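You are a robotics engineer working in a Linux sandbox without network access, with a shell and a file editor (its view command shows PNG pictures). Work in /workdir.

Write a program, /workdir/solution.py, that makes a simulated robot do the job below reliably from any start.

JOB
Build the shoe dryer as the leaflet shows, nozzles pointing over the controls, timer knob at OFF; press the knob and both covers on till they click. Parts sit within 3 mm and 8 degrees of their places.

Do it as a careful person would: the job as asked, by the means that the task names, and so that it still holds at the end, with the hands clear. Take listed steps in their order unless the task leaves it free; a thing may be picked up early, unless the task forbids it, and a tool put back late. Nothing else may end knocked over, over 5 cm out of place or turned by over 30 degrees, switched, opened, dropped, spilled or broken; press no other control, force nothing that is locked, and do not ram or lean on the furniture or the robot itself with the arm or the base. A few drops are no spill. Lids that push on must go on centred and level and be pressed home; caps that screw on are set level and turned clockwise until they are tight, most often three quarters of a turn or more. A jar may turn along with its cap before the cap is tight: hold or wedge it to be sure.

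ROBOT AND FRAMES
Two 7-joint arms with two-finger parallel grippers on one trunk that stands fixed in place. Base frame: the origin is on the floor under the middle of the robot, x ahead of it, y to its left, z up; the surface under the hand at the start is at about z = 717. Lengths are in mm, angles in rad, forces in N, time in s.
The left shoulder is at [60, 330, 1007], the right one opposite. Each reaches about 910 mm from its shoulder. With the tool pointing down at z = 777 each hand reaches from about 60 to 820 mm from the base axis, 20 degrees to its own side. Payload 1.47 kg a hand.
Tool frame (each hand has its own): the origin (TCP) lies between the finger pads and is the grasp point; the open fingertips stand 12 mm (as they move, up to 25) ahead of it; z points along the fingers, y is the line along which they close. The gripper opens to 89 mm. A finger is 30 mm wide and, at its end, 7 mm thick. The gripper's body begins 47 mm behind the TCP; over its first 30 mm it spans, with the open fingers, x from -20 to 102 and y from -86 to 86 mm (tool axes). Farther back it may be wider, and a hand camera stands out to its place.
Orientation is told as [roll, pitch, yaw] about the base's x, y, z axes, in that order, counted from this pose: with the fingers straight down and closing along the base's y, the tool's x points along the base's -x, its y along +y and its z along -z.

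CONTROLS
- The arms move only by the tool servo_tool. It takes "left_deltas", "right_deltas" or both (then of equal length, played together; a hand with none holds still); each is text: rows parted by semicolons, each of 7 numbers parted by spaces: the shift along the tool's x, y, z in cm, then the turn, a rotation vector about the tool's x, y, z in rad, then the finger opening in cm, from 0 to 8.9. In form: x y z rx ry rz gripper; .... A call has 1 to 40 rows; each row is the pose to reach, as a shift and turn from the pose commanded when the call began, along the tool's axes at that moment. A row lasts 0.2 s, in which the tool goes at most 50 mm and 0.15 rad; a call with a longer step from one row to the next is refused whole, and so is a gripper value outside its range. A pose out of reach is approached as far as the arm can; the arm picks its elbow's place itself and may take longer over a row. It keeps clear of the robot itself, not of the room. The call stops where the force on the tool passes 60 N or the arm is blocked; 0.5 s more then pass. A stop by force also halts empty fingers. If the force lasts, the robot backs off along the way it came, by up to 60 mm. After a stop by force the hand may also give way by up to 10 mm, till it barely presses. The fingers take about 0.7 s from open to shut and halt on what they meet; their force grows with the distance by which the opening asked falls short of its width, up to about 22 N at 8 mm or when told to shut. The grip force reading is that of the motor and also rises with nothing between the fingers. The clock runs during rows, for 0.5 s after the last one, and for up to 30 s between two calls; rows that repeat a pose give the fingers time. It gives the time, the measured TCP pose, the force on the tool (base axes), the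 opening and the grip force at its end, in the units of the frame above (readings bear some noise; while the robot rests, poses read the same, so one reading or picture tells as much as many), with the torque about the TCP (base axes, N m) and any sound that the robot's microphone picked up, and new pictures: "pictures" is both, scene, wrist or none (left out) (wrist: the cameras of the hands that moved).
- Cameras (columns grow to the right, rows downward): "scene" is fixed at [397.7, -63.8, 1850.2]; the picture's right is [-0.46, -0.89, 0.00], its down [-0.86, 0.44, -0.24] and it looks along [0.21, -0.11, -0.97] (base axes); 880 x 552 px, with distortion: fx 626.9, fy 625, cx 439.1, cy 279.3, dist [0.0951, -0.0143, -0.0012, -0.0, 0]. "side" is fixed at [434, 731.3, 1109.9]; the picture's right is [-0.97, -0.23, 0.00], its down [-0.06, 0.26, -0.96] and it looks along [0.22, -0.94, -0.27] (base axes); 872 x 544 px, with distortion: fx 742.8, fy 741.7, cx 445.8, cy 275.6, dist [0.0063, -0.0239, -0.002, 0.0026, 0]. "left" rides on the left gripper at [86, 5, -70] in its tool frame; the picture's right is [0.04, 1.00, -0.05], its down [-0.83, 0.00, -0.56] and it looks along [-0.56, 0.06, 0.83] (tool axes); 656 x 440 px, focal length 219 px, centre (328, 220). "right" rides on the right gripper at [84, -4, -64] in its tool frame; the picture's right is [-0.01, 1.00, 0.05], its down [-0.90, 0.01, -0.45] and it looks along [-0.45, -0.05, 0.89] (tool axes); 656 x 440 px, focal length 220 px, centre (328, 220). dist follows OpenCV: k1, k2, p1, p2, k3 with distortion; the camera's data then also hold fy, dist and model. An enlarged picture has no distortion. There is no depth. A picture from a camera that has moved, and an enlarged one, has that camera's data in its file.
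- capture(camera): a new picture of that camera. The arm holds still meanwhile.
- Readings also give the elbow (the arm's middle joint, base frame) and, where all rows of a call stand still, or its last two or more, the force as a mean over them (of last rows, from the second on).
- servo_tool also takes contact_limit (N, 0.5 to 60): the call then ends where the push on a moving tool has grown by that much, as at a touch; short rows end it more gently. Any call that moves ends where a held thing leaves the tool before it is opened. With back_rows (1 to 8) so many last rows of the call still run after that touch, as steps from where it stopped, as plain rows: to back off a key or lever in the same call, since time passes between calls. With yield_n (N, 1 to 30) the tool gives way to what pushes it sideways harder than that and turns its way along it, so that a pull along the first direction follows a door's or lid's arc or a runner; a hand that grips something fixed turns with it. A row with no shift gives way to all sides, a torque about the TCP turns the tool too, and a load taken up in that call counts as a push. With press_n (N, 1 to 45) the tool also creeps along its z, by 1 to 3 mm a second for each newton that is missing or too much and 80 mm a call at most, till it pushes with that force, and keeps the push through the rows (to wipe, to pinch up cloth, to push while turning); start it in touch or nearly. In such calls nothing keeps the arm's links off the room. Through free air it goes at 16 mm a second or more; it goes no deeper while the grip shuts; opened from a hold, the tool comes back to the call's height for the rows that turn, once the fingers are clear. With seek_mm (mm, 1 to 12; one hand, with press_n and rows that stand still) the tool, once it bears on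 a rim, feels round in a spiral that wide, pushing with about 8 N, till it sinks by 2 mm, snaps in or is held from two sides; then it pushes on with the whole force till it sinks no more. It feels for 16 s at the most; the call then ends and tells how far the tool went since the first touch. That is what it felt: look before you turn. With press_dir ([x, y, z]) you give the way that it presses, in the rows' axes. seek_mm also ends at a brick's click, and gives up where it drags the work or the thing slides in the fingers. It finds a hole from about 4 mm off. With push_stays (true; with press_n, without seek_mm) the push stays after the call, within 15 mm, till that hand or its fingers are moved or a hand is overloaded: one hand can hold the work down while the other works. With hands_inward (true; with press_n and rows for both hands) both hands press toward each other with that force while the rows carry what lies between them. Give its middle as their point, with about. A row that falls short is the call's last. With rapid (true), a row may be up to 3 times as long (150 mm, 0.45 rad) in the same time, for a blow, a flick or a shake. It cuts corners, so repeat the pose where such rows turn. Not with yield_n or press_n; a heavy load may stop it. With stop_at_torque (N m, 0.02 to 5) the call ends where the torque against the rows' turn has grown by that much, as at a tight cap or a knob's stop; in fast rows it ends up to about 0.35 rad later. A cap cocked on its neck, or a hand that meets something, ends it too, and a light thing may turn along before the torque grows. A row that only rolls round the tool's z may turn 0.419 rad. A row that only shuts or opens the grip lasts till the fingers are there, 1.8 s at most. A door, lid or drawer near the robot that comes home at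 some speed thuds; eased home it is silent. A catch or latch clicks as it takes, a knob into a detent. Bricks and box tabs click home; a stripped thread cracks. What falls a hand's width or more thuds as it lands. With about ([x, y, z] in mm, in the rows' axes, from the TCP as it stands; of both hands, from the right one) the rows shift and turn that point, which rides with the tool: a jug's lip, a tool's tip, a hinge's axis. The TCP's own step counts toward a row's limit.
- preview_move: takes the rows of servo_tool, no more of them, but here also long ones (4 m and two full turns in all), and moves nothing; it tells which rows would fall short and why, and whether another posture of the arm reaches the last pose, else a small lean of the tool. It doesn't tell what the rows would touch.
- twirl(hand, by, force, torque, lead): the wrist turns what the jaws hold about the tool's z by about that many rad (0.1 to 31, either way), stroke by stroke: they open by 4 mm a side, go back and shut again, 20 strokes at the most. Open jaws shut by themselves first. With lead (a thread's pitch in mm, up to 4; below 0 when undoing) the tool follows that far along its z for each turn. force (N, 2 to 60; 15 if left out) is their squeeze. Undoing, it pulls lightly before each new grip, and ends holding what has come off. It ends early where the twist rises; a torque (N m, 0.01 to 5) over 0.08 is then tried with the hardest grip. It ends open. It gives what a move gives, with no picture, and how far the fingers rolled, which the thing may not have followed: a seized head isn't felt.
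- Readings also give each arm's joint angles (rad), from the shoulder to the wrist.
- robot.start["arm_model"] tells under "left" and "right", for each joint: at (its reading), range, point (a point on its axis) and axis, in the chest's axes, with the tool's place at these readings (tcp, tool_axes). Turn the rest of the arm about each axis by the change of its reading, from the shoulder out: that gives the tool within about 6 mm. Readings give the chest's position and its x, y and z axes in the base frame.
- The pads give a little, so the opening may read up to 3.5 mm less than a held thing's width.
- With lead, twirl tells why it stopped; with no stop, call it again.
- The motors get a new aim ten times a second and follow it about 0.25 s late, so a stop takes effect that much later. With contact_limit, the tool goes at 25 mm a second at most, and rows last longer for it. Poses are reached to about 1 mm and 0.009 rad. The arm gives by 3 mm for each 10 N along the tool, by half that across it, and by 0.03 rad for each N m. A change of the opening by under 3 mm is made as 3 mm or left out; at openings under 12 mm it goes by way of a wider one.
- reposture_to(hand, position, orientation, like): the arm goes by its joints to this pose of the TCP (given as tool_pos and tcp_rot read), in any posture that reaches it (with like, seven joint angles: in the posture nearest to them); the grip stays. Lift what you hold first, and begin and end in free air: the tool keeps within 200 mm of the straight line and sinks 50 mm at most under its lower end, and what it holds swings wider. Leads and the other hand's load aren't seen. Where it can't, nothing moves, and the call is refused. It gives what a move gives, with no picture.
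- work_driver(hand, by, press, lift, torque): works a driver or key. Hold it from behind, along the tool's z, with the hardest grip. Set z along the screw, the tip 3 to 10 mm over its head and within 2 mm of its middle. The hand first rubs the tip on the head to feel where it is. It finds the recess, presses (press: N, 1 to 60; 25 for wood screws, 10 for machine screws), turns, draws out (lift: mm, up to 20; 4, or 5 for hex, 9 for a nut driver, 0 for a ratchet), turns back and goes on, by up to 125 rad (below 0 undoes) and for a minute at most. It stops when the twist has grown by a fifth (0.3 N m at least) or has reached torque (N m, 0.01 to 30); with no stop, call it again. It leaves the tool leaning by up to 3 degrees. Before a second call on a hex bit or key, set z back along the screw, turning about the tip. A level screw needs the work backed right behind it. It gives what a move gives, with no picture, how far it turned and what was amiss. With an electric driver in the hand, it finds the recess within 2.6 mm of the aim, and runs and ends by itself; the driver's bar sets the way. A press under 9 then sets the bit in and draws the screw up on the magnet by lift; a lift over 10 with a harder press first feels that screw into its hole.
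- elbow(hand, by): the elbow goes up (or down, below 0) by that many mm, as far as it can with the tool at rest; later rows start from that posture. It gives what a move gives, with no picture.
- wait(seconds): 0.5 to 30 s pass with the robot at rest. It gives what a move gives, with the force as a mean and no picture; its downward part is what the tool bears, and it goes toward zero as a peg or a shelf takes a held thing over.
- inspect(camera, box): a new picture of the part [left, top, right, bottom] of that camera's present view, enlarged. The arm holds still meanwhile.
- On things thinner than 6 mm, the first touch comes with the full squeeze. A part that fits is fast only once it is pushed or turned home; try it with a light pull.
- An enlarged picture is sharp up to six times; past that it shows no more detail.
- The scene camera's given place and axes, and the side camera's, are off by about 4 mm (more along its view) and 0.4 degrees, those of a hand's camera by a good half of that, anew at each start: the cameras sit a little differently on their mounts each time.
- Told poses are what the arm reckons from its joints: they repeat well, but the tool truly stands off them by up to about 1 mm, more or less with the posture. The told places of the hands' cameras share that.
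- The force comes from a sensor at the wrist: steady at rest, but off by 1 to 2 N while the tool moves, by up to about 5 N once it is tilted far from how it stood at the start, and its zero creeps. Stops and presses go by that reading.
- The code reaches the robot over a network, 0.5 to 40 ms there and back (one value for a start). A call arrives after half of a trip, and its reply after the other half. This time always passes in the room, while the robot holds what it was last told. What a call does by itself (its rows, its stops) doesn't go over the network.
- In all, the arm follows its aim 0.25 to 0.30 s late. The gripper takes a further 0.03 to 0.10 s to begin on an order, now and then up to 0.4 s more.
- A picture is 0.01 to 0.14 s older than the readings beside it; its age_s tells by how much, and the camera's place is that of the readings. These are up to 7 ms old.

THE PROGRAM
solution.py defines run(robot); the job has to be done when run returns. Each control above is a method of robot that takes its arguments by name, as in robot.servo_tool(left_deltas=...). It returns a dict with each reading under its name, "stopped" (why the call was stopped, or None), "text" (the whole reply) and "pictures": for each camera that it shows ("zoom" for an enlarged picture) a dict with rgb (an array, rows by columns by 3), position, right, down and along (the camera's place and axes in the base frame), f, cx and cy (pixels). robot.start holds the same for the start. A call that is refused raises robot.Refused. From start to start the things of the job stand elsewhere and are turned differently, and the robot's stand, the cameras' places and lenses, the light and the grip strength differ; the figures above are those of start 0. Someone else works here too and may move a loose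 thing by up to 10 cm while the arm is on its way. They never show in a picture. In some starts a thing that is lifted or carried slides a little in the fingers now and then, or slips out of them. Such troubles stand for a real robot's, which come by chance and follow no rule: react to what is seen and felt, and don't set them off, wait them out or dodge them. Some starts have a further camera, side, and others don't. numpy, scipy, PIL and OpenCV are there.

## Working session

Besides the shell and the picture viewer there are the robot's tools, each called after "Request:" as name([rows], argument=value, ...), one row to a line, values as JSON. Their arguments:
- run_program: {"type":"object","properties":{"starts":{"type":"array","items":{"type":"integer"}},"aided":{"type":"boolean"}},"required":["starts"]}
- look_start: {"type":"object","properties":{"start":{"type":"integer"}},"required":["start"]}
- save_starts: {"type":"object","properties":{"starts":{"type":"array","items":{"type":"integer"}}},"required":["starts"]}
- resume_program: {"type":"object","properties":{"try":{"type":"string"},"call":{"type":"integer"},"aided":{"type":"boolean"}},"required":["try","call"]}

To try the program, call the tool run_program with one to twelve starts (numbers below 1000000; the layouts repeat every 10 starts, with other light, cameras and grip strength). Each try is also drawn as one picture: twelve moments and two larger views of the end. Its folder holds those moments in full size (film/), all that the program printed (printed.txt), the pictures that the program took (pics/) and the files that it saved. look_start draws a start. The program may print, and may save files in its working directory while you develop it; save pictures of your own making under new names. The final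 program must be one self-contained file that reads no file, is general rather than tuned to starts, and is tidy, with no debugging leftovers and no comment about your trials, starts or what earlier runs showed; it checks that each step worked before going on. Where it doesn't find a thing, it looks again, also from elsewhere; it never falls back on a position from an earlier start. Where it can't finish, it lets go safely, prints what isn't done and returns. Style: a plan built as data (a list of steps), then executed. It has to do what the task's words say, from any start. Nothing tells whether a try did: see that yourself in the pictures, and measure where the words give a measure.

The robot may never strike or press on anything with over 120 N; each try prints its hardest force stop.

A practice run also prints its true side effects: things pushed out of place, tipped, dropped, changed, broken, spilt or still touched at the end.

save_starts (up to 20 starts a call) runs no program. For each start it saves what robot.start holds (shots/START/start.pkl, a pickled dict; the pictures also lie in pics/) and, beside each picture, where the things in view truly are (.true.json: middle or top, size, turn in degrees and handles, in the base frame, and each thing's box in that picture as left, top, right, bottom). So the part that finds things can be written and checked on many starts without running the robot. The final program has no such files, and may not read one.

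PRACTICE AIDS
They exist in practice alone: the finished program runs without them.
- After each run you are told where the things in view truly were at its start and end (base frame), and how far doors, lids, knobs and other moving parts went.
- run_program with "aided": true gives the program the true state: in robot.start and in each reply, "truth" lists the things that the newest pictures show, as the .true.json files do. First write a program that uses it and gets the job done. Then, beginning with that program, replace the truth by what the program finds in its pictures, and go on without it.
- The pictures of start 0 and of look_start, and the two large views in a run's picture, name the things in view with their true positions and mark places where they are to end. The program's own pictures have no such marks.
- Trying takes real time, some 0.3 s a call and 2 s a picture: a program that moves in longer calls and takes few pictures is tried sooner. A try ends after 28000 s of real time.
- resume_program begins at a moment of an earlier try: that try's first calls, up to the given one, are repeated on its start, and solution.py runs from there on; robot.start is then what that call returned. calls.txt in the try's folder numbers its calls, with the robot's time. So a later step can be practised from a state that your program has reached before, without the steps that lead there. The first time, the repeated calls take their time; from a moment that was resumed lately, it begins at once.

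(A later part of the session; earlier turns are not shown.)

```bash
cd /workdir && cat src/j_plan.py src/d_edges.py
```

```text
# ======================================================================================
# Choosing grasps, and places at which to take a part anew
# ======================================================================================

STAND_OFF = 45.0        # the straight way to a grasp
MOST_LEAN = 1.1
MOVE_COST = 2.5


@dataclass(eq=False)
class Spot:
    """A pose of a part that is reached, and left, straight up and down."""
    pose: np.ndarray
    depth: float = 0.0      # how far the part is in or over something else there
    cost: float = 0.0
    host: Thing = None      # what takes the part there
    step: Step = None       # the leaflet's step that puts it there
    short: float = 0.0      # how far above its seat the part is let go

    @property
    def rise(self):
        return max(self.depth + 12, 25)


@dataclass
class Move:
    thing: Thing
    arm: Arm
    grasp: np.ndarray       # the tool's pose in the part's frame
    width: float
    source: Spot
    target: Spot
    openings: tuple         # for taking and for letting go
    cost: float             # of all moves still to come
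    goals: list


def grasps_on(kind, grip):
    """For every pitch, the few best places of the pads on these faces: (tool pose, cost)."""
    width, side = kind.scale * grip.width, X + Y - grip.axis
    face = kind.scale * np.array([u * side + v * Z for u in np.unique(np.linspace(*grip.across, 13))
                                  for v in np.unique(np.linspace(*grip.height, 13))])
    aside, bite = np.array(list(itertools.product(range(-14, 15, 2), (5, 6, 7, 8, 9, 10, 12, 14, 17, 21, 26)))).T
    cloud, reach = kind.shape.cloud, fingertips(width)
    wider = np.abs(cloud @ grip.axis) > width / 2 + 0.5
    for pitch in np.radians(np.arange(0, 360, 10)):
        ahead = np.sin(pitch) * side - np.cos(pitch) * Z
        across = np.cross(grip.axis, ahead)
        tips = np.outer(face.mean(0) @ across + aside, across) + np.outer((face @ ahead).min() + bite, ahead)

        def under_pads(points, inset):
            beside, behind = (tips @ across)[:, None] - points @ across, (tips @ ahead)[:, None] - points @ ahead
            return (np.abs(beside) < PAD_HALF_WIDTH - 2 * inset) & (behind > inset) & (behind < PAD_LENGTH - 4 * inset)

        extent = np.array([length(np.ptp(face[held], axis=0)) if held.any() else 0 for held in under_pads(face, 1.5)])
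        able = (extent > 4) & ~under_pads(cloud[wider], -1).any(1) & (tips @ ahead - (cloud @ ahead).min() < reach + 38)
        costs = 0.5 * (7 / np.maximum(extent, 1)) ** 2 + (3 / bite) ** 2 + (aside / 25) ** 2
        corners = tips[:, None] + np.outer([-PAD_HALF_WIDTH, PAD_HALF_WIDTH], across)
        choices = [able & (bite <= 10)] + [able & (apply(rest, corners)[..., 2].min(1) > least)
                                           for rest in kind.rests if -rest[2, :3] @ ahead > np.cos(MOST_LEAN)
                                           for least in (1.9, 4.6, 7, POCKET_DEPTH + 2, 18)]
        for k in {np.where(choice, costs, np.inf).argmin() for choice in choices if choice.any()}:
            yield pose(tips[k] - reach * ahead, np.column_stack([across, grip.axis, ahead])), costs[k]


@functools.cache
def grasps_of(kind, skewed):
    """All grasps of a kind: (the tool's pose in its frame, width, cost, skew)."""
    found = []
    for grip in kind.grips:
        width = kind.scale * grip.width
        for T, cost in grasps_on(kind, grip):
            if kind.is_round:
                found += [(spin(angle) @ T, width, cost, 0) for angle in np.arange(24) * np.pi / 12]
            else:
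                for skew in (0, -0.2, 0.2, -0.4, 0.4) if skewed else (0,):
                    aslant = T @ turned(np.eye(4), X * skew, [0, -np.sign(skew) * width / 2, fingertips(width)])
                    found += [(aslant @ spin(flip), width, cost + 8 * abs(skew), skew) for flip in (0, np.pi)]
    return found


class Planner:
    """Finds the cheapest chain of moves that takes a thing to one of the goals, by way of stations."""

    def __init__(self, bench, thing, goals, stations=(), skewed=False, without=()):
        self.bench, self.thing = bench, thing
        self.rooms = [Room(bench, arm, (thing, *without)) for arm in bench.arms]
        self.spots, self.goals = [Spot(thing.pose, 18), *stations, *goals], len(goals)
        held = [(inv(thing.pose) @ arm.pose, arm.opening, 0, 0) for arm in bench.arms if arm.load is thing]
        self.grasps, self.widths, self.grasp_costs, self.skews = map(np.array, zip(*held, *grasps_of(thing.kind, skewed)))
        every = np.ones(len(self.grasps), bool)
        wanted = [every if stations else np.isfinite(self.rough_costs(arm, self.spots[0], every)) for arm in bench.arms]
        self.costs = np.array([[self.rough_costs(arm, spot, which) for spot in self.spots]
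                               for arm, which in zip(bench.arms, wanted)])
        self.openings = np.zeros(self.costs.shape)
        turns = thing.pose[:3, :3] @ self.grasps[:, :3, :3]
        for hand, arm in enumerate(bench.arms):
            for T, cost, within in [(arm.pose, -0.5, 0.12)] + [(T, 2.0, 0.5) for T in thing.failed_grasps]:
                if length(T[:3, 3] - thing.middle) < 150:
                    self.costs[hand, 0] += cost * (length(rotvec(turns @ T[:3, :3].T)) < within)
            if held:
                self.costs[hand, 0] = np.inf
            if arm.load is thing:
                self.costs[hand, 0, 0], self.openings[hand, 0, 0] = 0, arm.opening

    def rough_costs(self, arm, spot, wanted):
        """What each grasp costs at this spot, as far as reach and the floor tell."""
        lean = np.arccos(np.clip(-self.grasps[:, :3, 2] @ spot.pose[2, :3], -1, 1))
        flanges = apply(spot.pose, self.grasps[:, :3, 3] - arm.tool_length * self.grasps[:, :3, 2])
        numbers = np.flatnonzero(wanted & (lean < MOST_LEAN) & ((self.skews == 0) | (spot.step is None))
                                 & (length(flanges - arm.shoulder) < arm.upper_arm + arm.forearm + arm.wrist_offset))
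        poses, costs = spot.pose @ self.grasps[numbers], np.full(len(lean), np.inf)
        tips = poses[:, :3, 3] + fingertips(self.widths[numbers])[:, None] * poses[:, :3, 2]
        able = np.all([self.bench.above_floor(tips + side * PAD_HALF_WIDTH * poses[:, :3, 0]) > 1.2 for side in (1, -1)], 0)
        poses, numbers = poses[able], numbers[able]
        strain = np.maximum(arm.strain(poses), arm.strain(shifted(poses, Z * spot.rise), 0.5))
        costs[numbers] = strain + 0.8 * lean[numbers] ** 2 + 0.4
        return costs

    def check(self, hand, place, numbers):
        """Puts in the true costs of these grasps, by the room that the hand has, and the best openings."""
        room, spot = self.rooms[hand], self.spots[place]
        poses, widths = spot.pose @ self.grasps[numbers], self.widths[numbers]

        def risk(offsets, openings):
            way = np.vstack([shifted(poses, offset) for offset in offsets])
            centres, radii = room.arm.balls(way, np.tile(openings, len(offsets)))
            things, floor = (free.reshape(len(offsets), len(poses), -1).min(0)
                             for free in (room.clearance(centres, radii), self.bench.above_floor(centres) - radii))
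            tip = radii < 6
            shares = np.array([1.0 / np.maximum(floor[:, tip].min(1), 0.01), 1.0 / np.maximum(things[:, tip].min(1), 0.01),
                               3.0 / np.maximum(np.minimum(things, floor)[:, ~tip].min(1), 0.01)])
            return np.where(shares.max(0) > 1, np.inf, [0.6, 4, 3] @ shares ** 2)

        closed = risk([Z * spot.rise * share for share in (0, 0.5, 1)], widths)
        extras = [(16, 0), (10, 0.2), (6, 0.9)] if place < len(self.spots) - self.goals else [(9, 0), (5, 0.3)]
        sizes = np.array([widths + extra + 25 * np.abs(self.skews[numbers]) for extra, _ in extras])
        opened = np.array([cost + risk([-back * poses[:, :3, 2] for back in (0, 20, STAND_OFF)], size)
                           for size, (_, cost) in zip(sizes, extras)])
        self.costs[hand, place, numbers] += np.maximum(closed, opened.min(0)) - 0.4
        self.openings[hand, place, numbers] = sizes[opened.argmin(0), np.arange(len(poses))]

    def is_covered(self):
        """Whether something lies on the thing or hangs over it."""
        shape, T = self.thing.body
        upper = apply(T, shape.skin[shape.skin_normals @ T[2, :3] > 0.5])
        way = np.vstack([upper + Z * up for up in np.arange(4, self.spots[0].rise, 4)])
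        return np.sum(self.rooms[0].trees[0][0].query(way, distance_upper_bound=2)[0] < 2) > 8

    def first_move(self, most=4):
        if self.is_covered():
            return None
        spot_costs, first_goal = np.array([spot.cost for spot in self.spots]), len(self.spots) - self.goals
        for attempt in range(120):
            costs = self.costs + (self.openings == 0) * 0.01 * attempt
            reached, layers = np.r_[0, np.full(len(self.spots) - 1, np.inf)], []
            for _ in range(most if first_goal > 1 else 1):
                taken = costs[:, :first_goal] + reached[:first_goal, None] + self.grasp_costs + MOVE_COST
                put = costs + taken.min(1)[:, None] + spot_costs[:, None]
                reached = put.min((0, 2))
                layers.append((taken, put, reached))
            totals = np.array([layer[2][first_goal:] for layer in layers])
            if np.isinf(totals.min()):
                return None
            count, goal = np.unravel_index(totals.argmin(), totals.shape)
            source, unchecked = first_goal + goal, False
            for taken, put, _ in layers[count::-1]:
                target = source
                hand, number = np.unravel_index(put[:, target].argmin(), put[:, target].shape)
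                source = taken[hand, :, number].argmin()
                for place in (source, target):
                    if self.openings[hand, place, number] == 0:
                        worth = self.costs[hand, source] + self.costs[hand, target] + self.grasp_costs
                        open_ones = np.flatnonzero(np.isfinite(worth) & (self.openings[hand, place] == 0))
                        self.check(hand, place, np.union1d(open_ones[np.argsort(worth[open_ones])[:10 + attempt]], [number]))
                        unchecked = True
            if not unchecked:
                return Move(self.thing, self.bench.arms[hand], self.grasps[number], self.widths[number],
                            self.spots[0], self.spots[target], tuple(self.openings[hand, [0, target], number]),
                            totals.min(), self.spots[first_goal:])
        return None


def goals_for(step, steps, base, kind):
    """The spots at which a part is right for this step. A fan may be let go once it is on its spindle."""
    below = [other.thing for other in steps if other.picture < step.picture and other.place[:2] == step.place[:2]]
    host = below[-1] if kind.name == "nozzle" else base
    alike = [spin(angle) for angle in np.arange(kind.turns) * 2 * np.pi / kind.turns]
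    if kind.name in TUBE_LENGTH:
        alike += [turned(T, X * np.pi, kind.shape.middle) for T in alike]
    shorts = (6, 9, 12, 15) if kind.name == "fan wheel" else (0,)
    return [Spot(shifted(step.seat(base) @ T, Z * short), step.depth * kind.scale - short, 0.15 * short, host, step, short)
            for T in alike for short in shorts]


def spots_on_board(bench, kind, rests, but=()):
    """These rests, turned all ways, at roomy places for the left arm, for the right one and for both."""
    board = bench.board
    grid = apply(board.pose, list(itertools.product(*(np.arange(45 - half, half - 44, 15) for half in board.half), [0])))
    others = [apply(T, shape.cloud) for shape, T in bench.bodies(but)]
    room = cKDTree(np.vstack(others + [bench.clutter])[:, :2]).query(grid[:, :2])[0]
    reaches = np.array([length((grid - arm.shoulder)[:, :2]) for arm in bench.arms])
    worth = np.minimum(room, 75) + 0.3 * np.minimum(-board.beyond(grid).max(1), 80)
    places = {np.argmax(worth - 0.4 * np.maximum(reach - 600, 0) - 0.02 * length(grid - board.pose[:3, 3]))
              for reach in (*reaches, reaches.max(0))}
    spans = [length(apply(rest, kind.shape.corners)[:, :2]).max() for rest in rests]
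    return [Spot(pose(grid[k]) @ spin(yaw) @ rest, cost=(25 / (room[k] - span + 10)) ** 2)
            for k in places for rest, span in zip(rests, spans) if room[k] > span + 4
            for yaw in heading(board.pose[:, 0]) + np.arange(8) * np.pi / 4]


def stations_for(bench, thing, at_need=False, away_from=None):
    """Spots at which the thing stays put: on the board, and for a nozzle also in the free holders.

    At need it may also be let go a little above the board.
    """
    kind, upright = thing.kind, thing.pose[2, 2] > 0.8
    if kind.name == "nozzle":
        rests = kind.rests[1:len(kind.usual)]
    else:
        rests = [rest for rest in kind.rests[:1 if upright else None] if not kind.is_round or abs(rest[2, 2]) > 0.99]
    stations = spots_on_board(bench, kind, rests, () if away_from else (thing,))
    stations += [Spot(shifted(spot.pose, Z * 12), cost=spot.cost + 3, short=12) for spot in stations if at_need]
    if kind.name == "nozzle":
        parts = cKDTree(np.vstack([apply(other.pose, other.kind.shape.cloud)
                                   for other in bench.known((thing,)) if other.kind.name != "holder"]))
        spots = [Spot(holder.pose @ spin(yaw), HOLDER_HEIGHT, 0.3, holder)
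                 for holder in bench.known() if holder.kind.name == "holder" for yaw in (0, np.pi)]
        stations += [spot for spot in spots if parts.query(apply(spot.pose, kind.shape.cloud))[0].min() > 4]
    return [spot for spot in stations if not away_from or length(spot.pose[:3, 3] - away_from.middle) > 130]


def tipping_spots(bench, thing):
    """Spots from which a thing that lies on an awkward side tips over onto a handy one, once let go."""
    kind, spots = thing.kind, []
    handy = kind.rests[1 if kind.name == "nozzle" else 0][:3, :3]
    if handy[2] @ thing.pose[2, :3] > 0.7:
        return spots
    for axis in (X, Y, -X, -Y):
        tilts = [kind.grounded(rot(axis * 0.175 * k) @ handy) for k in range(8)]
        falls_back = np.cumprod(np.diff([apply(T, kind.shape.weight_at)[2] for T in tilts]) > 0)
        for k, short in itertools.product((2, 3, 4, 5, 6), (0, 5)):
            for spot in spots_on_board(bench, kind, [shifted(tilts[k], Z * short)], (thing,)) if falls_back[k] else ():
                spots.append(Spot(spot.pose, cost=spot.cost + 0.3 * k + 0.15 * short, short=short))
    return spots


def best_move(bench, things, goals, without=()):
    """The first move of the cheapest chain for any of the things; stations and skewed grasps only at need."""
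    moves = []
    for fair, with_stations, skewed in [(0, False, False), (7, True, False), (np.inf, True, True)]:
        if goals and all(move.cost > fair for move in moves):
            planners = (Planner(bench, thing, goals, stations_for(bench, thing, skewed) if with_stations else (),
                                skewed, without) for thing in things if not (skewed and thing.kind.is_round))
            moves += filter(None, (planner.first_move() for planner in planners))
    return min(moves, key=lambda move: move.cost, default=None)


def clearing_move(bench, thing, goals, depth=2):
    """A move that takes away what keeps the hands from the thing."""
    neighbours = sorted((other for other in bench.known((thing,)) if other in bench.loose()),
                        key=lambda other: length((other.middle - thing.middle)[:2]))[:5]
    if not depth or not best_move(bench, [thing], goals, neighbours):
        return None
    for other in neighbours[::-1]:
        fewer = [blocker for blocker in neighbours if blocker is not other]
        if fewer and best_move(bench, [thing], goals, fewer):
            neighbours = fewer
    for blocker in neighbours:
        places = stations_for(bench, blocker, True, thing)
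        if move := best_move(bench, [blocker], places) or clearing_move(bench, blocker, places, depth - 1):
            return move
    return None


@dataclass
class Touch:
    """The shut fingertips set on top of a thing."""
    thing: Thing
    arm: Arm
    pose: np.ndarray


def touch_on(bench, thing):
    """The easiest way to lay an edge of the fingertips level on the middle of the thing's top."""
    cloud = apply(thing.pose, thing.kind.shape.skin)
    top = cloud[cloud[:, 2] > cloud[:, 2].max() - 2].mean(0)
    if thing.kind.name != "nozzle":
        top[:2] = thing.middle[:2]
    tips, found = oblong(2 * PAD_HALF_WIDTH, 14, fingertips(0)), []
    for axis, lean, yaw in itertools.product((X, Y), 0.15 * np.arange(-6, 7), np.arange(24) * np.pi / 12):
        R = rot(Z * yaw) @ TOOL_DOWN @ rot(axis * lean)
        corners = tips @ R.T
        found.append((pose(top - corners[corners[:, 2] < corners[:, 2].min() + 0.1].mean(0), R), abs(lean)))
    poses, leans = map(np.array, zip(*found))
    costs = np.array([arm.strain(poses) + arm.strain(shifted(poses, Z * 20), 0.5) + 2 * leans + length(arm.pose[:3, 3] - top) / 500
                      + 0.3 * length(rotvec(poses[:, :3, :3] @ arm.pose[:3, :3].T)) for arm in bench.arms])
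    rooms = [Room(bench, arm, (thing,)) for arm in bench.arms]
    for hand, k in zip(*np.unravel_index(np.argsort(costs, None)[:np.isfinite(costs).sum()], costs.shape)):
        if rooms[hand].freedom(np.array([shifted(poses[k], Z * up) for up in (8, 25)]), 0).min() > 6:
            return Touch(thing, bench.arms[hand], poses[k])
    return None


def actions_for(bench, things, goals):
    """What can be done to get one of the things to one of the goals, the most direct first; None where nothing can.

    A touch stands for drawing a thing nearer that lies too far off to be grasped.
    """
    yield best_move(bench, things, goals)
    for thing in things:
        yield best_move(bench, [thing], tipping_spots(bench, thing))
    for thing in things:
        yield clearing_move(bench, thing, goals) or clearing_move(bench, thing, tipping_spots(bench, thing))
    for thing in things:
        yield touch_on(bench, thing)


# ======================================================================================
# Fitting shapes to the edges in pictures
# ======================================================================================

OPPONENT = np.array([[0.33, 0.34, 0.33], [1.3, -1.3, 0.0], [0.55, 0.55, -1.1]], np.float32)


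class Photo(View):
    """A view prepared for edge search. Screens are (shape, pose) pairs that block the sight.

    Pure black stands for places that the picture does not cover.
    """

    def __init__(self, picture, correction=None, screens=(), error=0.2, palette=None):
        super().__init__(picture, correction)
        self.screens, self.error, self.palette = list(screens), error, palette
        self._blurred = {}

    def crop(self, points, margin=0.0, grain=0.0):
        """The part round these points, with pixels of at least this size; None if it is out of view."""
        points = points[self.local(points)[:, 2] > 20]
        if not len(points):
            return None
        own = self.grain(points.mean(0))
        pixels = self.project(points)
        low, high = np.clip([pixels.min(0) - margin / own, pixels.max(0) + margin / own], 0, self.size).astype(int)
        shrink = min(1.0, own / max(grain, 1e-6))
        if (high - low).min() * shrink < 12:
            return None
        part = copy.copy(self)
        part.rgb = cv2.resize(self.rgb[low[1]:high[1], low[0]:high[0]], None, None, shrink, shrink, cv2.INTER_AREA)
        part.f, part.centre = self.f * shrink, (self.centre - low + 0.5) * shrink - 0.5
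        part.size, part._blurred = np.array(part.rgb.shape[1::-1]), {}
        return part

    def blurred(self, sigma):
        level = max(0, int(round(2 * np.log2(max(sigma, 0.1) / 0.8))))
        if level not in self._blurred:
            self._blurred[level] = cv2.GaussianBlur(self.rgb.astype(np.float32), (0, 0), 0.8 * 2 ** (level / 2))
        return self._blurred[level]

    def open_to(self, points, others=()):
        """Which points lie in the picture with nothing known before them."""
        pixels = self.project(points)
        clear = self.shows(pixels, 3) & (self.local(points)[:, 2] > 10)
        clear[clear] = self.rgb[tuple(pixels[clear, ::-1].astype(int).T)].any(1)
        for shape, T in [*self.screens, *others]:
            back = inv(T)
            clear[clear] = ~shape.hides(apply(back, self.eye), apply(back, points[clear]))
        return clear

    def lines_of(self, shape, T, others=()):
        index, trust = shape.lines_seen(apply(inv(T), self.eye))
        clear = self.open_to(apply(T, shape.points[index]), others)
        return index[clear], trust[clear]

    def match(self, shape, T, index, reach):
        """For each line point, the nearest good edge within reach (mm).

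        Gives the normal of the plane through the eye and that edge, and the edge's clearness.
        """
        points, tangents = apply(T, shape.points[index]), shape.tangents[index] @ T[:3, :3].T
        pixels = self.project(points)
        along = unit(self.project(points + 0.1 * tangents) - pixels)
        across = along[:, ::-1] * [1, -1]
        aside = unit(np.cross(points - self.eye, tangents))
        per_mm = np.abs(np.sum((self.project(points + aside) - pixels) * across, 1))
        step = np.maximum(reach * per_mm / 8, 0.3)
        sigma = max(0.8, 0.8 * np.median(step))
        slots = np.arange(-9, 10)
        centres = pixels[:, None] + (step[:, None] * slots)[..., None] * across[:, None]
        image = self.blurred(sigma)

        def tone(ahead, beside):
            at = (centres + sigma * (ahead * along + beside * across)[:, None]).astype(np.float32)
            return cv2.remap(image, at, None, cv2.INTER_LINEAR, borderMode=cv2.BORDER_REPLICATE)

        a, b, c, d = tone(1.5, 1), tone(-1.5, 1), tone(1.5, -1), tone(-1.5, -1)
        level = (a + d).mean(1, keepdims=True) / 2 + 18
        rise, drift = (a + b - c - d) / (2 * level) @ OPPONENT.T, (a + c - b - d) / (3 * level) @ OPPONENT.T
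        strength = np.maximum(length(rise) - length(drift), 0)
        strength *= shape.shade[index, None] * rise[..., 0] >= 0
        before, here, after = strength[:, :-2], strength[:, 1:-1], strength[:, 2:]
        clearness = here ** 2 / (here ** 2 + 0.035 ** 2) * ((here >= before) & (here > after))
        best = np.argmax(clearness * here ** 0.35 * np.exp(-0.5 * (slots[1:-1] / 5.5) ** 2), 1)
        rows = np.arange(len(index))
        before, here, after = before[rows, best], here[rows, best], after[rows, best]
        fine = np.clip((after - before) / np.maximum(2 * (2 * here - before - after), 1e-6), -0.5, 0.5)
        found = pixels + ((slots[1:-1][best] + fine) * step)[:, None] * across
        return unit(np.cross(self.rays(found), tangents)), clearness[rows, best]

    def grain(self, point):
        """The size of a pixel at this point."""
        return self.local(point)[2] / self.f


@dataclass
class Fit:
    pose: np.ndarray
    support: float      # share of the lines in sight that lie on an edge
    seen: float         # length of the lines in sight
    doubt: float        # standard error of the place, in its worst direction


def nudged(T, step, about):
    return shifted(turned(T, step[3:], about), step[:3])


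def edge_support(shape, T, photos, lines, least_slack=0.55):
    good = total = 0.0
    for photo, (index, trust) in zip(photos, lines):
        if len(index):
            slack = max(least_slack, 1.1 * photo.grain(T[:3, 3]), photo.error)
            planes, clearness = photo.match(shape, T, index, 1.8 * slack)
            miss = np.sum(planes * (apply(T, shape.points[index]) - photo.eye), 1)
            good += np.sum(trust * clearness / (1 + (miss / slack) ** 4))
            total += trust.sum()
    return good / max(total, 1.0), total * shape.spacing


def fit_shape(shape, T, photos, stiffness, others=(), reaches=(4, 2.5, 1.5, 1, 0.7), prior=None):
    """Moves the pose T till the shape's lines lie on the photos' edges.

    A spring of this 6 x 6 stiffness (shift of the middle, then turn) ties it to the prior.
    """
    prior = T if prior is None else prior
    lines, lines_at, information = None, T, stiffness
    for reach in reaches:
        if lines is None or np.dot(gap(T, lines_at), (1, 40)) > 2:
            lines, lines_at = [photo.lines_of(shape, T, others) for photo in photos], T
        found = [(shape.points[index], trust, *photo.match(shape, T, index, reach), photo)
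                 for photo, (index, trust) in zip(photos, lines) if len(index)]
        if not found:
            break
        own = np.vstack([f[0] for f in found])
        planes = np.vstack([f[2] for f in found])
        levels = np.concatenate([f[2] @ f[4].eye for f in found])
        noise = np.concatenate([np.full(len(f[0]), np.hypot(f[4].error, 0.5 * f[4].grain(T[:3, 3]))) for f in found])
        trust = np.concatenate([f[1] * f[3] for f in found]) * shape.spacing / 8 / noise ** 2
        for width in (0.6, 0.4, 0.3):
            points, middle = apply(T, own), apply(T, shape.middle)
            miss = np.sum(planes * points, 1) - levels
            weight = trust / (1 + (miss / np.maximum(width * reach, 1.5 * noise)) ** 2) ** 2 / max(1, reach) ** 2
            slope = np.hstack([planes, np.cross(points - middle, planes)])
            strain = np.r_[middle - apply(prior, shape.middle), rotvec(T[:3, :3] @ prior[:3, :3].T)]
            information = slope.T @ (slope * weight[:, None]) + stiffness
            T = nudged(T, -np.linalg.solve(information, slope.T @ (weight * miss) + stiffness @ strain), middle)
    if lines is None or np.dot(gap(T, lines_at), (1, 40)) > 1:
        lines = [photo.lines_of(shape, T, others) for photo in photos]
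    doubt = np.sqrt(np.linalg.eigvalsh(np.linalg.inv(information)[:3, :3]).max())
    return Fit(T, *edge_support(shape, T, photos, lines), doubt)


def spring(shift, turn, axes=np.eye(3)):
    """Stiffness for these standard errors (mm, degrees) along and about the given axes."""
    frame = np.kron(np.eye(2), axes)
    errors = np.r_[np.broadcast_to(shift, 3), np.radians(np.broadcast_to(turn, 3))]
    return frame @ np.diag(errors ** -2.0) @ frame.T
```

```bash
cd /workdir && cat src/f_scene.py src/g_search.py
```

```text
# ======================================================================================
# The view from above: the board and the dryer's base
# ======================================================================================

def hues(rgb, white):
    """Redness, blueness and lightness of each pixel, as logarithms against this white."""
    r, g, b = np.moveaxis(np.log((rgb + 4.0) / (np.asarray(white, np.float32) + 4.0)), -1, 0)
    return r - g, b - g, (r + g + b) / 3


def disc(diameter):
    size = 2 * int(diameter / 2) + 1
    return cv2.getStructuringElement(cv2.MORPH_ELLIPSE, (size, size))


def largest_patch(mask, what):
    count, labels, stats, _ = cv2.connectedComponentsWithStats(mask.astype(np.uint8))
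    if count < 2:
        raise Trouble(f"the {what} is not in sight")
    return labels == 1 + np.argmax(stats[1:, cv2.CC_STAT_AREA])


def pixels_of(mask):
    return np.argwhere(mask)[:, ::-1]


def outline_mask(view, points):
    """The pixels inside the convex outline of these points."""
    mask = np.zeros(view.size[::-1], np.uint8)
    outline = cv2.convexHull(np.clip(view.project(points), -2e4, 2e4).round().astype(np.int32))
    return cv2.fillConvexPoly(mask, outline, 1).astype(bool)


@dataclass
class Slab:
    """A level rectangle: its pose, with x along it and y away from the robot, and its half sizes."""
    pose: np.ndarray
    half: np.ndarray

    @classmethod
    def over(cls, points):
        """The rectangle that these evenly spread points of a level plane fill best."""
        def sides(angle):
            found, sharpness = [], 0.0
            for values in (points @ rot(Z * angle))[:, :2].T:
                counts, bins = np.histogram(values, np.arange(values.min() - 12, values.max() + 12))
                counts = ndimage.gaussian_filter1d(counts.astype(float), 2.0)
                found.append(bins[np.flatnonzero(counts > 0.3 * counts.max())[[0, -1]]] + 0.5)
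                sharpness += np.sum(np.diff(counts) ** 2)
            return sharpness, np.array(found)

        angle = heading(np.linalg.eigh(np.cov(points[:, :2].T))[1][:, 1])
        for step in (0.025, 0.003):
            angle = max(angle + step * np.arange(-8, 9), key=lambda a: sides(a)[0])
        angle += np.pi * (rot(Z * angle)[:, 1] @ points.mean(0) < 0)
        found = sides(angle)[1]
        return cls(spin(angle) @ pose([*found.mean(1), points[0, 2]]), np.ptp(found, axis=1) / 2)

    @property
    def z(self):
        return self.pose[2, 3]

    def corners(self, margin=0.0, height=0.0):
        return apply(self.pose, oblong(*2 * (self.half + margin), height))

    def beyond(self, points):
        """How far these points lie outside the rectangle, along it and across it."""
        return np.abs(apply(inv(self.pose), points)[..., :2]) - self.half

    def distance(self, points):
        """How far these points are from the block under the rectangle; below 0 inside it."""
        outside = np.concatenate([self.beyond(points), points[..., 2:] - self.z], -1)
        return length(np.maximum(outside, 0)) + np.minimum(outside.max(-1), 0)


def find_board(view, z):
    rgb = cv2.GaussianBlur(view.rgb.astype(np.float32), (0, 0), 0.8)
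    red, blue, _ = hues(rgb, np.median(rgb, (0, 1)))
    warm = largest_patch((red - blue > 0.3) & (blue < -0.1), "board")
    wood = np.hypot(red - np.median(red[warm]), blue - np.median(blue[warm])) < 0.4 * np.median((red - blue)[warm])
    whole = largest_patch(cv2.morphologyEx(wood.astype(np.uint8), cv2.MORPH_CLOSE, disc(9)), "board")
    return Slab.over(view.on_level(pixels_of(wood & whole), z))


def find_base(photo, board, shape):
    """The base is the large white patch on the board; its edges tell which way round it stands."""
    rgb = photo.blurred(0.8)
    red, blue, light = hues(rgb, np.median(rgb, (0, 1)))
    over_board = outline_mask(photo, board.corners(25, BASE_HEIGHT))
    plain = over_board & (np.hypot(red, blue) < 0.2)
    white = ndimage.binary_fill_holes(plain & (light > np.percentile(light[plain], 85) - 0.25))
    grain = photo.grain(board.pose[:3, 3])
    patch = largest_patch(cv2.morphologyEx(white.astype(np.uint8), cv2.MORPH_OPEN, disc(40 / grain)), "base")
    top = Slab.over(photo.on_level(pixels_of(patch), board.z + BASE_HEIGHT))
    fits = [fit_shape(shape, top.pose @ spin(angle) @ pose(Y * aside), [photo], spring(30, (0.1, 0.1, 10)),
                      reaches=(9, 6, 4, 4, 3, 2)) for angle in (0, np.pi) for aside in (0, 7)]
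    best = max(fits, key=lambda fit: fit.support)
    if best.support < 0.5:
        raise Trouble("the base is not in sight")
    log('base in scene', [round(f.support, 2) for f in fits], show(best.pose))  #DEV
    return pose(photo.on_level(photo.project(best.pose[:3, 3]), top.z), best.pose[:3, :3])


def mosaic(robot, camera, lens, points, zoom):
    """One enlarged picture of the region round these points, put together from several."""
    wanted = outline_mask(lens, points)
    left, top, width, height = cv2.boundingRect(wanted.astype(np.uint8))
    counts = np.ceil(np.array([width, height]) / (lens.size / zoom - 8)).astype(int)
    matrix = np.diag([zoom * lens.f, zoom * lens.f, 1.0])
    matrix[:2, 2] = zoom * (lens.centre - [left, top])
    size = (int(zoom * width), int(zoom * height))
    whole, weights = np.zeros((*size[::-1], 3), np.float32), np.full(size[::-1], 1e-6, np.float32)
    columns = np.linspace(left, left + width, counts[0] + 1).astype(int)
    rows = np.linspace(top, top + height, counts[1] + 1).astype(int)
    for (x0, x1), (y0, y1) in itertools.product(zip(columns, columns[1:]), zip(rows, rows[1:])):
        if wanted[y0:y1, x0:x1].mean() > 0.02:
            frame = np.clip([x0 - 4, y0 - 4, x1 + 4, y1 + 4], 0, np.tile(lens.size, 2))
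            tile = View(robot.inspect(camera=camera, box=frame.tolist())["pictures"]["zoom"])
            own = np.array([[tile.f, 0, tile.centre[0]], [0, tile.f, tile.centre[1]], [0, 0, 1]])
            warp = matrix @ lens.told[:3, :3].T @ tile.told[:3, :3] @ inv(own)
            inward = np.minimum.outer(*(np.minimum(np.arange(n), np.arange(n)[::-1]) for n in tile.size[::-1]))
            weight = cv2.warpPerspective(inward.astype(np.float32), warp, size)
            whole += weight[..., None] * cv2.warpPerspective(tile.rgb, warp, size, flags=cv2.INTER_CUBIC)
            weights += weight
    right, down, along, position = lens.told[:3].T
    return {"rgb": whole / weights[..., None] + 0.5, "covered": weights[..., None] > 1,
            "position": position, "right": right, "down": down, "along": along,
            "f": matrix[0, 0], "cx": matrix[0, 2] + 0.5, "cy": matrix[1, 2] + 0.5}


# ======================================================================================
# Several views together: the cameras' true places, and what stands round the work
# ======================================================================================

def locate_base(photo, shape, guess):
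    """The base as one roughly known camera sees it."""
    best = Fit(guess, 0.0, 0.0, np.inf)
    coarse, loose = photo.crop(apply(guess, shape.corners), 60, 1.0), spring(25, 2)
    for offset in sorted(itertools.product((0, 18, -18), repeat=3), key=length):
        if coarse is not None and best.support < 0.8:
            rough = fit_shape(shape, shifted(guess, offset), [coarse], loose, reaches=(12, 9, 6, 4, 2.5))
            best = max(best, fit_shape(shape, rough.pose, [photo], loose, reaches=(2.5, 1.5, 1, 0.7, 0.7)),
                       key=lambda fit: fit.support)
    return best


def calibrate(sightings, guess):
    """The base's pose, the kit's scale and each camera's correction, from (camera, photo, fit) triples."""
    marks = np.vstack([oblong(250, 110, 0), [(*at, SPIGOT_HEIGHT) for at in SPIGOTS]])
    cameras = sorted({camera for camera, _, _ in sightings})
    seen = [photo.local(apply(fit.pose, marks)) for _, photo, fit in sightings]
    errors = np.concatenate([[4, 4, 8, 0.007, 0.007, 0.007] if camera == "scene" else [2.5] * 3 + [0.005] * 3
                             for camera in cameras])

    def unpack(x):
        steps = (x[5:] * errors).reshape(-1, 6)
        return (pose(x[:3], rot(Z * x[3])), x[4],
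                {camera: pose(step[:3], rot(step[3:])) for camera, step in zip(cameras, steps)})

    def misses(x):
        base, scale, corrections = unpack(x)
        found = [np.cross(apply(inv(photo.told @ corrections[camera]) @ base, scale * marks), unit(points)).ravel()
                 for (camera, photo, _), points in zip(sightings, seen)]
        return np.r_[np.concatenate(found) / 0.25, x[5:]]

    first = np.r_[guess[:3, 3], heading(guess[:, 0]), 1, np.zeros(len(errors))]
    solution = least_squares(misses, first, loss="soft_l1", f_scale=2.0, x_scale="jac")
    log('calibrated', solution.x[:5].round(3).tolist(), 'rms', 0.25 * solution.fun.std(), (solution.x[5:] * errors * np.tile([1, 1, 1, 57, 57, 57], len(cameras))).round(1))  #DEV
    log('   per view', (0.25 * solution.fun[:24 * len(seen)].reshape(-1, 24).std(1)).round(2))  #DEV
    return unpack(solution.x)


def edge_points(photo, neighbours):
    """Points in space of the edges in a picture, found again in pictures from a little aside."""
    def free_image(view):
        image = view.blurred(0.8).copy()
        hand = np.zeros(view.size[::-1], np.uint8)
        for shape, T in view.screens:
            for triangle in np.clip(view.project(apply(T, shape.triangles)), -2e4, 2e4):
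                cv2.fillConvexPoly(hand, triangle.astype(np.int32), 1)
        image[cv2.dilate(hand, disc(9)) > 0] = np.nan
        return np.log(image + 12)

    grid = np.array(list(itertools.product((-2, 0, 2), repeat=2)))

    def patches(image, pixels):
        values = cv2.remap(image, (pixels[:, None] + grid).astype(np.float32), None, cv2.INTER_LINEAR,
                           borderValue=[np.nan] * 3)
        mean = values.mean(1, keepdims=True)
        return (values - 0.6 * mean - 0.3 * mean.mean(2, keepdims=True)).reshape(len(pixels), -1), values.std(1).mean(1)

    image = free_image(photo)
    dx, dy = (np.nan_to_num(250 * cv2.Sobel(image, -1, *order)).astype(np.int16) for order in ((1, 0), (0, 1)))
    pixels = pixels_of(cv2.Canny(dx, dy, 45, 90, L2gradient=True))
    pixels = pixels[thin_out(pixels, 2)][:30000]
    if not len(pixels):
        return np.zeros((0, 3))
    own, contrast = patches(image, pixels)
    rays = photo.rays(pixels)
    rays /= (rays @ photo.pose[:3, 2])[:, None]
    nearness = np.linspace(1 / 3000, 1 / 130, 130)
    costs = np.empty((len(nearness), len(neighbours), len(pixels)), np.float32)
    for k, view in enumerate(neighbours):
        image = free_image(view)
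        for n, near in enumerate(nearness):
            costs[n, k] = np.abs(patches(image, view.project(photo.eye + rays / near))[0] - own).mean(1)
    count = np.isfinite(costs).sum(1)
    costs = np.where(count >= 2, np.nansum(costs, 1) / np.maximum(count, 1), 9.0)
    best = costs.argmin(0)
    rival = np.where(np.abs(np.arange(len(nearness))[:, None] - best) > 3, costs, 9.0).min(0)
    sure = (costs.min(0) < 0.45 * contrast) & (rival > 1.6 * costs.min(0) + 0.004)
    return photo.eye + rays[sure] / nearness[best[sure], None]


def clusters_of(points, reach=14.0, least=25):
    """The larger groups of points that lie close together."""
    pairs = cKDTree(points).query_pairs(reach, output_type="ndarray")
    links = sparse.coo_matrix((np.ones(len(pairs)), pairs.T), shape=(len(points),) * 2)
    labels = sparse.csgraph.connected_components(links, directed=False)[1]
    return [points[labels == label] for label in np.flatnonzero(np.bincount(labels) >= least)]


def sheet_among(points):
    """Those of the points that lie on the best plane through them."""
    a, b, c = np.random.default_rng(0).choice(points, (3, 200))
    normals = unit(np.cross(b - a, c - a))
    on_plane = (np.abs(points @ normals.T - np.sum(a * normals, 1)) < 7) & (length(normals) > 0.5)
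    return points[on_plane[:, on_plane.sum(0).argmax()]]


# ======================================================================================
# Finding parts in a picture
# ======================================================================================

EDGE_DIRECTIONS = 8
CELL = 1.5      # grid of the search


class Palette:
    """Tells the kit's colours apart for one camera, judged by the white base and the wooden board."""

    def __init__(self, photos, deck, board):
        def usual(points):
            pixels = [(photo, photo.project(points[photo.open_to(points)]).astype(int)) for photo in photos]
            return np.median(np.vstack([photo.rgb[at[:, 1], at[:, 0]] for photo, at in pixels]), 0)

        spread = np.array(list(itertools.product(np.linspace(-0.9, 0.9, 40), np.linspace(-0.9, 0.9, 20), [0])))
        bare = apply(board.pose, spread * [*board.half, 0])
        self.white = usual(apply(deck.pose, spread * [*deck.half, 0]))
        self.wood = hues(usual(bare[deck.beyond(bare).max(1) > 25]), self.white)

    def masks(self, rgb):
        red, blue, light = hues(rgb, self.white)
        warmth = (red - blue) / (self.wood[0] - self.wood[1])
        masks = {"red": red > self.wood[0] + 0.2, "blue": blue - red > 0.5, "green": (red < -0.1) & (blue < -0.06)}
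        plain = (warmth < 0.4) & ~np.any(list(masks.values()), 0)
        return masks | {"wood": (warmth > 0.5) & (red < self.wood[0] + 0.3), "grey": plain,
                        "black": plain & (light < self.wood[2] - 0.2), "white": plain & (light > -0.25)}


def from_above(photo, region, grain):
    """The picture as the same camera would take it looking straight down on this level region."""
    flat = copy.copy(photo)
    flat.pose = pose(photo.eye, region.pose[:3, :3] * [1, -1, -1])
    flat.f = (photo.eye[2] - region.z) / grain
    flat.size = 2 * np.ceil(region.half / grain).astype(int)
    flat.centre = flat.size / 2 - flat.local(region.pose[:3, 3])[:2] / grain
    before, after = (np.array([[v.f, 0, v.centre[0]], [0, v.f, v.centre[1]], [0, 0, 1]]) for v in (photo, flat))
    warp = after @ flat.pose[:3, :3].T @ photo.pose[:3, :3] @ inv(before)
    flat.rgb = cv2.warpPerspective(photo.rgb, warp, tuple(flat.size), borderMode=cv2.BORDER_REPLICATE)
    flat._blurred = {}
    return flat


def silhouette(view, shape, T):
    mask = np.zeros(view.size[::-1], np.uint8)
    triangles = apply(T, shape.triangles)
    for triangle in np.clip(view.project(triangles[(view.local(triangles)[..., 2] > 1).any(1)]), -2e4, 2e4):
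        cv2.fillConvexPoly(mask, triangle.round().astype(np.int32), 1)
    return mask.astype(bool)


def colour_share(kind, T, photos, others):
    """How much of a part at this pose shows the colour that it should have."""
    right = total = 0
    for photo in photos:
        points = apply(T, kind.shape.skin[::2])
        at = photo.project(points[photo.open_to(points, others)]).round().astype(int)
        right += photo.palette.masks(photo.blurred(0.8)[at[:, 1], at[:, 0]])[kind.colour].sum()
        total += len(at)
    return right / max(total, 1)


def overlap(body, other):
    """The share of one body's skin that lies on or in the other."""
    (shape, T), (other_shape, other_T) = body, other
    into = inv(other_T) @ T
    if length(apply(into, shape.middle) - other_shape.middle) > shape.radius + other_shape.radius:
        return 0.0
    points = apply(into, shape.skin[::3])
    distance, nearest = cKDTree(other_shape.skin).query(points, k=3)
    depth = np.sum((other_shape.skin[nearest] - points[:, None]) * other_shape.skin_normals[nearest], 2)
    alike = np.sum(shape.skin_normals[::3] @ into[:3, :3].T * other_shape.skin_normals[nearest[:, 0]], 1) > 0.5
    return np.mean((depth.min(1) > 1.5) | (alike & (distance[:, 0] < 4)))


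class Search:
    """Tries a kind's outlines all over a region of one picture."""

    def __init__(self, bench, photo, region):
        self.bench, self.region = bench, region
        fine = from_above(photo, region, CELL / 2)
        self.view = from_above(photo, region, CELL)
        self.view.centre, self.view.size = fine.centre / 2, fine.size // 2
        image = fine.blurred(0.8)
        masks = photo.palette.masks(image)
        hidden = ~photo.shows(photo.project(fine.on_level(np.indices(fine.size).T, region.z)))
        hidden |= ~fine.rgb.any(2)
        for screen in photo.screens + bench.screens:
            hidden |= silhouette(fine, *screen)
        for thing in bench.known():
            hidden |= silhouette(fine, *thing.body) & masks[thing.kind.colour]
        hidden = cv2.dilate(hidden.astype(np.uint8), disc(5)).astype(bool)
        tones = np.log(image + 18) @ OPPONENT.T
        dx, dy = (cv2.Sobel(tones, -1, *order, scale=0.2) for order in ((1, 0), (0, 1)))
        angles = np.arange(EDGE_DIRECTIONS) * np.pi / EDGE_DIRECTIONS
        rises = [length(dy * np.float32(np.cos(a)) - dx * np.float32(np.sin(a))) for a in angles]
        self.edges = []
        for k, rise in enumerate(rises):
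            strength = np.maximum(rise - 1.5 * rises[k - EDGE_DIRECTIONS // 2], 0) * ~hidden
            clearness = cv2.GaussianBlur(cv2.dilate(strength ** 2 / (strength ** 2 + 0.05 ** 2), disc(5)), (0, 0), 1)
            self.edges.append(clearness[::2, ::2])
        self.edges, self.hidden = np.array(self.edges), hidden[::2, ::2]
        self.masks = {colour: (mask & ~hidden)[::2, ::2].astype(np.float32) for colour, mask in masks.items()}

    def guesses(self, kind, rests):
        """Poses at which the kind may lie, the likeliest first."""
        shape, view, coloured = kind.shape, self.view, self.masks[kind.colour]
        layers = np.maximum([*(self.edges - 0.4 * self.edges.mean(0)), coloured], 0.45 * self.hidden).astype(np.float32)
        span = int(1.6 * shape.radius / CELL)
        lively = self.edges.max(0) * cv2.dilate(coloured, disc(3))
        cells = pixels_of((cv2.blur(coloured, (span, span)) > 0.06) & (cv2.blur(lively, (span, span)) > 0.05))
        spots = view.on_level(cells, self.region.z)
        found = []
        for rest in rests:
            height = apply(rest, shape.corners)[:, 2].max()
            patch = np.clip(7 * (view.eye[2] - self.region.z) / height, 25, 160)
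            patches = np.unique(np.floor(spots[:, :2] / patch), axis=0, return_inverse=True)[1].ravel()
            for number in np.unique(patches):
                here, middle = cells[patches == number], spots[patches == number].mean(0)
                for yaw in self.yaws(kind, rest):
                    T = pose(middle) @ spin(yaw) @ rest
                    scores = self.scores(layers, shape, T, here - view.project(middle))
                    for _ in range(2):
                        best = scores.argmax()
                        found.append((scores[best], shifted(T, view.on_level(here[best], self.region.z) - middle)))
                        scores = scores * (length(here - here[best]) > 25 / CELL)
        guesses = []
        for score, T in sorted(found, key=lambda item: -item[0])[:300]:
            T = self.bench.laid(shape, T, view.eye)
            rivals = [other for other in guesses if length(apply(other, shape.middle) - apply(T, shape.middle)) < 18]
            if score > 0.3 and len(rivals) < 3 and all(gap(T, other)[1] > 0.4 for other in rivals):
                guesses.append(T)
        return guesses

    def yaws(self, kind, rest):
        upright = abs(rest[2, 2]) > 0.99
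        period = 2 * np.pi / (kind.turns if upright or "tube" in kind.name else 1)
        if not kind.grips:
            return heading(self.bench.board.pose[:, 0]) + np.array([0, np.pi / 2])
        reach = length(apply(rest, kind.shape.corners)[:, :2]).max()
        return np.linspace(0, period, int(np.ceil(period / max(6 / reach, 0.15) - 0.3)), endpoint=False)

    def scores(self, layers, shape, T, shifts):
        index, trust = shape.lines_seen(apply(inv(T), self.view.eye))
        index = index[np.searchsorted(np.cumsum(trust), np.linspace(0, 0.999, 70) * trust.sum())]
        points = apply(T, np.vstack([shape.points[index], shape.skin[:30]]))
        pixels = self.view.project(points)
        along = self.view.project(points[:70] + shape.tangents[index] @ T[:3, :3].T) - pixels[:70]
        layer = np.r_[np.round(heading(along.T) * EDGE_DIRECTIONS / np.pi) % EDGE_DIRECTIONS, [EDGE_DIRECTIONS] * 30]
        steps = np.array([1, layers.shape[2]])
        offsets = np.round(pixels + shifts[0]) @ steps + layer * layers[0].size
        values = layers.take(offsets.astype(int)[:, None] + (np.round(shifts - shifts[0]) @ steps).astype(int), mode="clip")
        return values[:70].mean(0) * np.minimum(values[70:].mean(0) + 0.2, 1)


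def rest_spring(shift=8.0, lift=4.0, tilt=10.0, yaw=20.0):
    return spring((shift, shift, lift), (tilt, tilt, yaw))


def fit_part(kind, T, photos, others, stiffness=None, reaches=(4, 3, 2, 1.5, 1, 0.7)):
    """Fits a part in these photos. Its support also tells whether the colour is right."""
    shape, stiffness = kind.shape, rest_spring() if stiffness is None else stiffness
    crops = [crop for photo in photos if (crop := photo.crop(apply(T, shape.corners), 12 + 2 * reaches[0], 0.2))]
    others = [(s, P) for s, P in others if length(apply(P, s.middle) - T[:3, 3]) < s.radius + 200]
    fit = fit_shape(shape, T, crops, stiffness, others, reaches)
    if kind.is_round and kind.turns <= 2 and fit.support < 0.9:
        turns = np.arange(0, 2 * np.pi / kind.turns, 0.2)
        best = max((fit.pose @ spin(angle) for angle in turns), key=lambda P: marks_support(shape, P, crops, others))
        fit = max(fit, fit_shape(shape, best, crops, stiffness, others, (2, 1.5, 1, 0.7)), key=lambda f: f.support)
    fit.support *= min(1.0, colour_share(kind, fit.pose, crops, others) + 0.3)
    return fit


def marks_support(shape, T, photos, others):
    """Support for those lines of a round part that move as it turns."""
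    moving = np.abs(np.sum(unit(shape.points * [1, 1, 0]) * shape.tangents, 1)) > 0.2
    lines = [photo.lines_of(shape, T, others) for photo in photos]
    return edge_support(shape, T, photos, [(index[moving[index]], trust[moving[index]]) for index, trust in lines], 1.2)[0]


def find_missing(bench, photos, region, things):
    """Looks in the first photo for those of the things whose place is not known; all photos have a say."""
    search = None
    kinds = list(dict.fromkeys(thing.kind for thing in things))
    for (least, unusual), kind in itertools.product([(0.7, False), (0.58, True)], kinds):
        missing = [thing for thing in things if thing.kind is kind and thing.pose is None]
        if not missing or (unusual and not kind.grips):
            continue
        search = search or Search(bench, photos[0], region)
        guesses = (T for T in search.guesses(kind, kind.rests[:None if unusual else len(kind.usual)])
                   if bench.has_room_for(kind, T))
        stiffness = rest_spring() if kind.grips else rest_spring(lift=0.3, tilt=0.2, yaw=1)
        fits = [fit_part(kind, T, photos, bench.bodies(), stiffness) for T in itertools.islice(guesses, 4 * len(missing) + 4)]
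        for fit in sorted(fits, key=lambda f: -f.support):
            if fit.support > 0.5 and bench.has_room_for(kind, fit.pose) and (unusual or not missing or fit.support < 0.75): log('     found', kind.name, unusual, len(missing), fit.support, fit.seen, show(fit.pose))  #DEV
            if missing and fit.support > least and fit.seen > 4 * kind.shape.radius and bench.has_room_for(kind, fit.pose):
                thing = missing.pop()
                thing.pose, thing.support, search = fit.pose, fit.support, None
```

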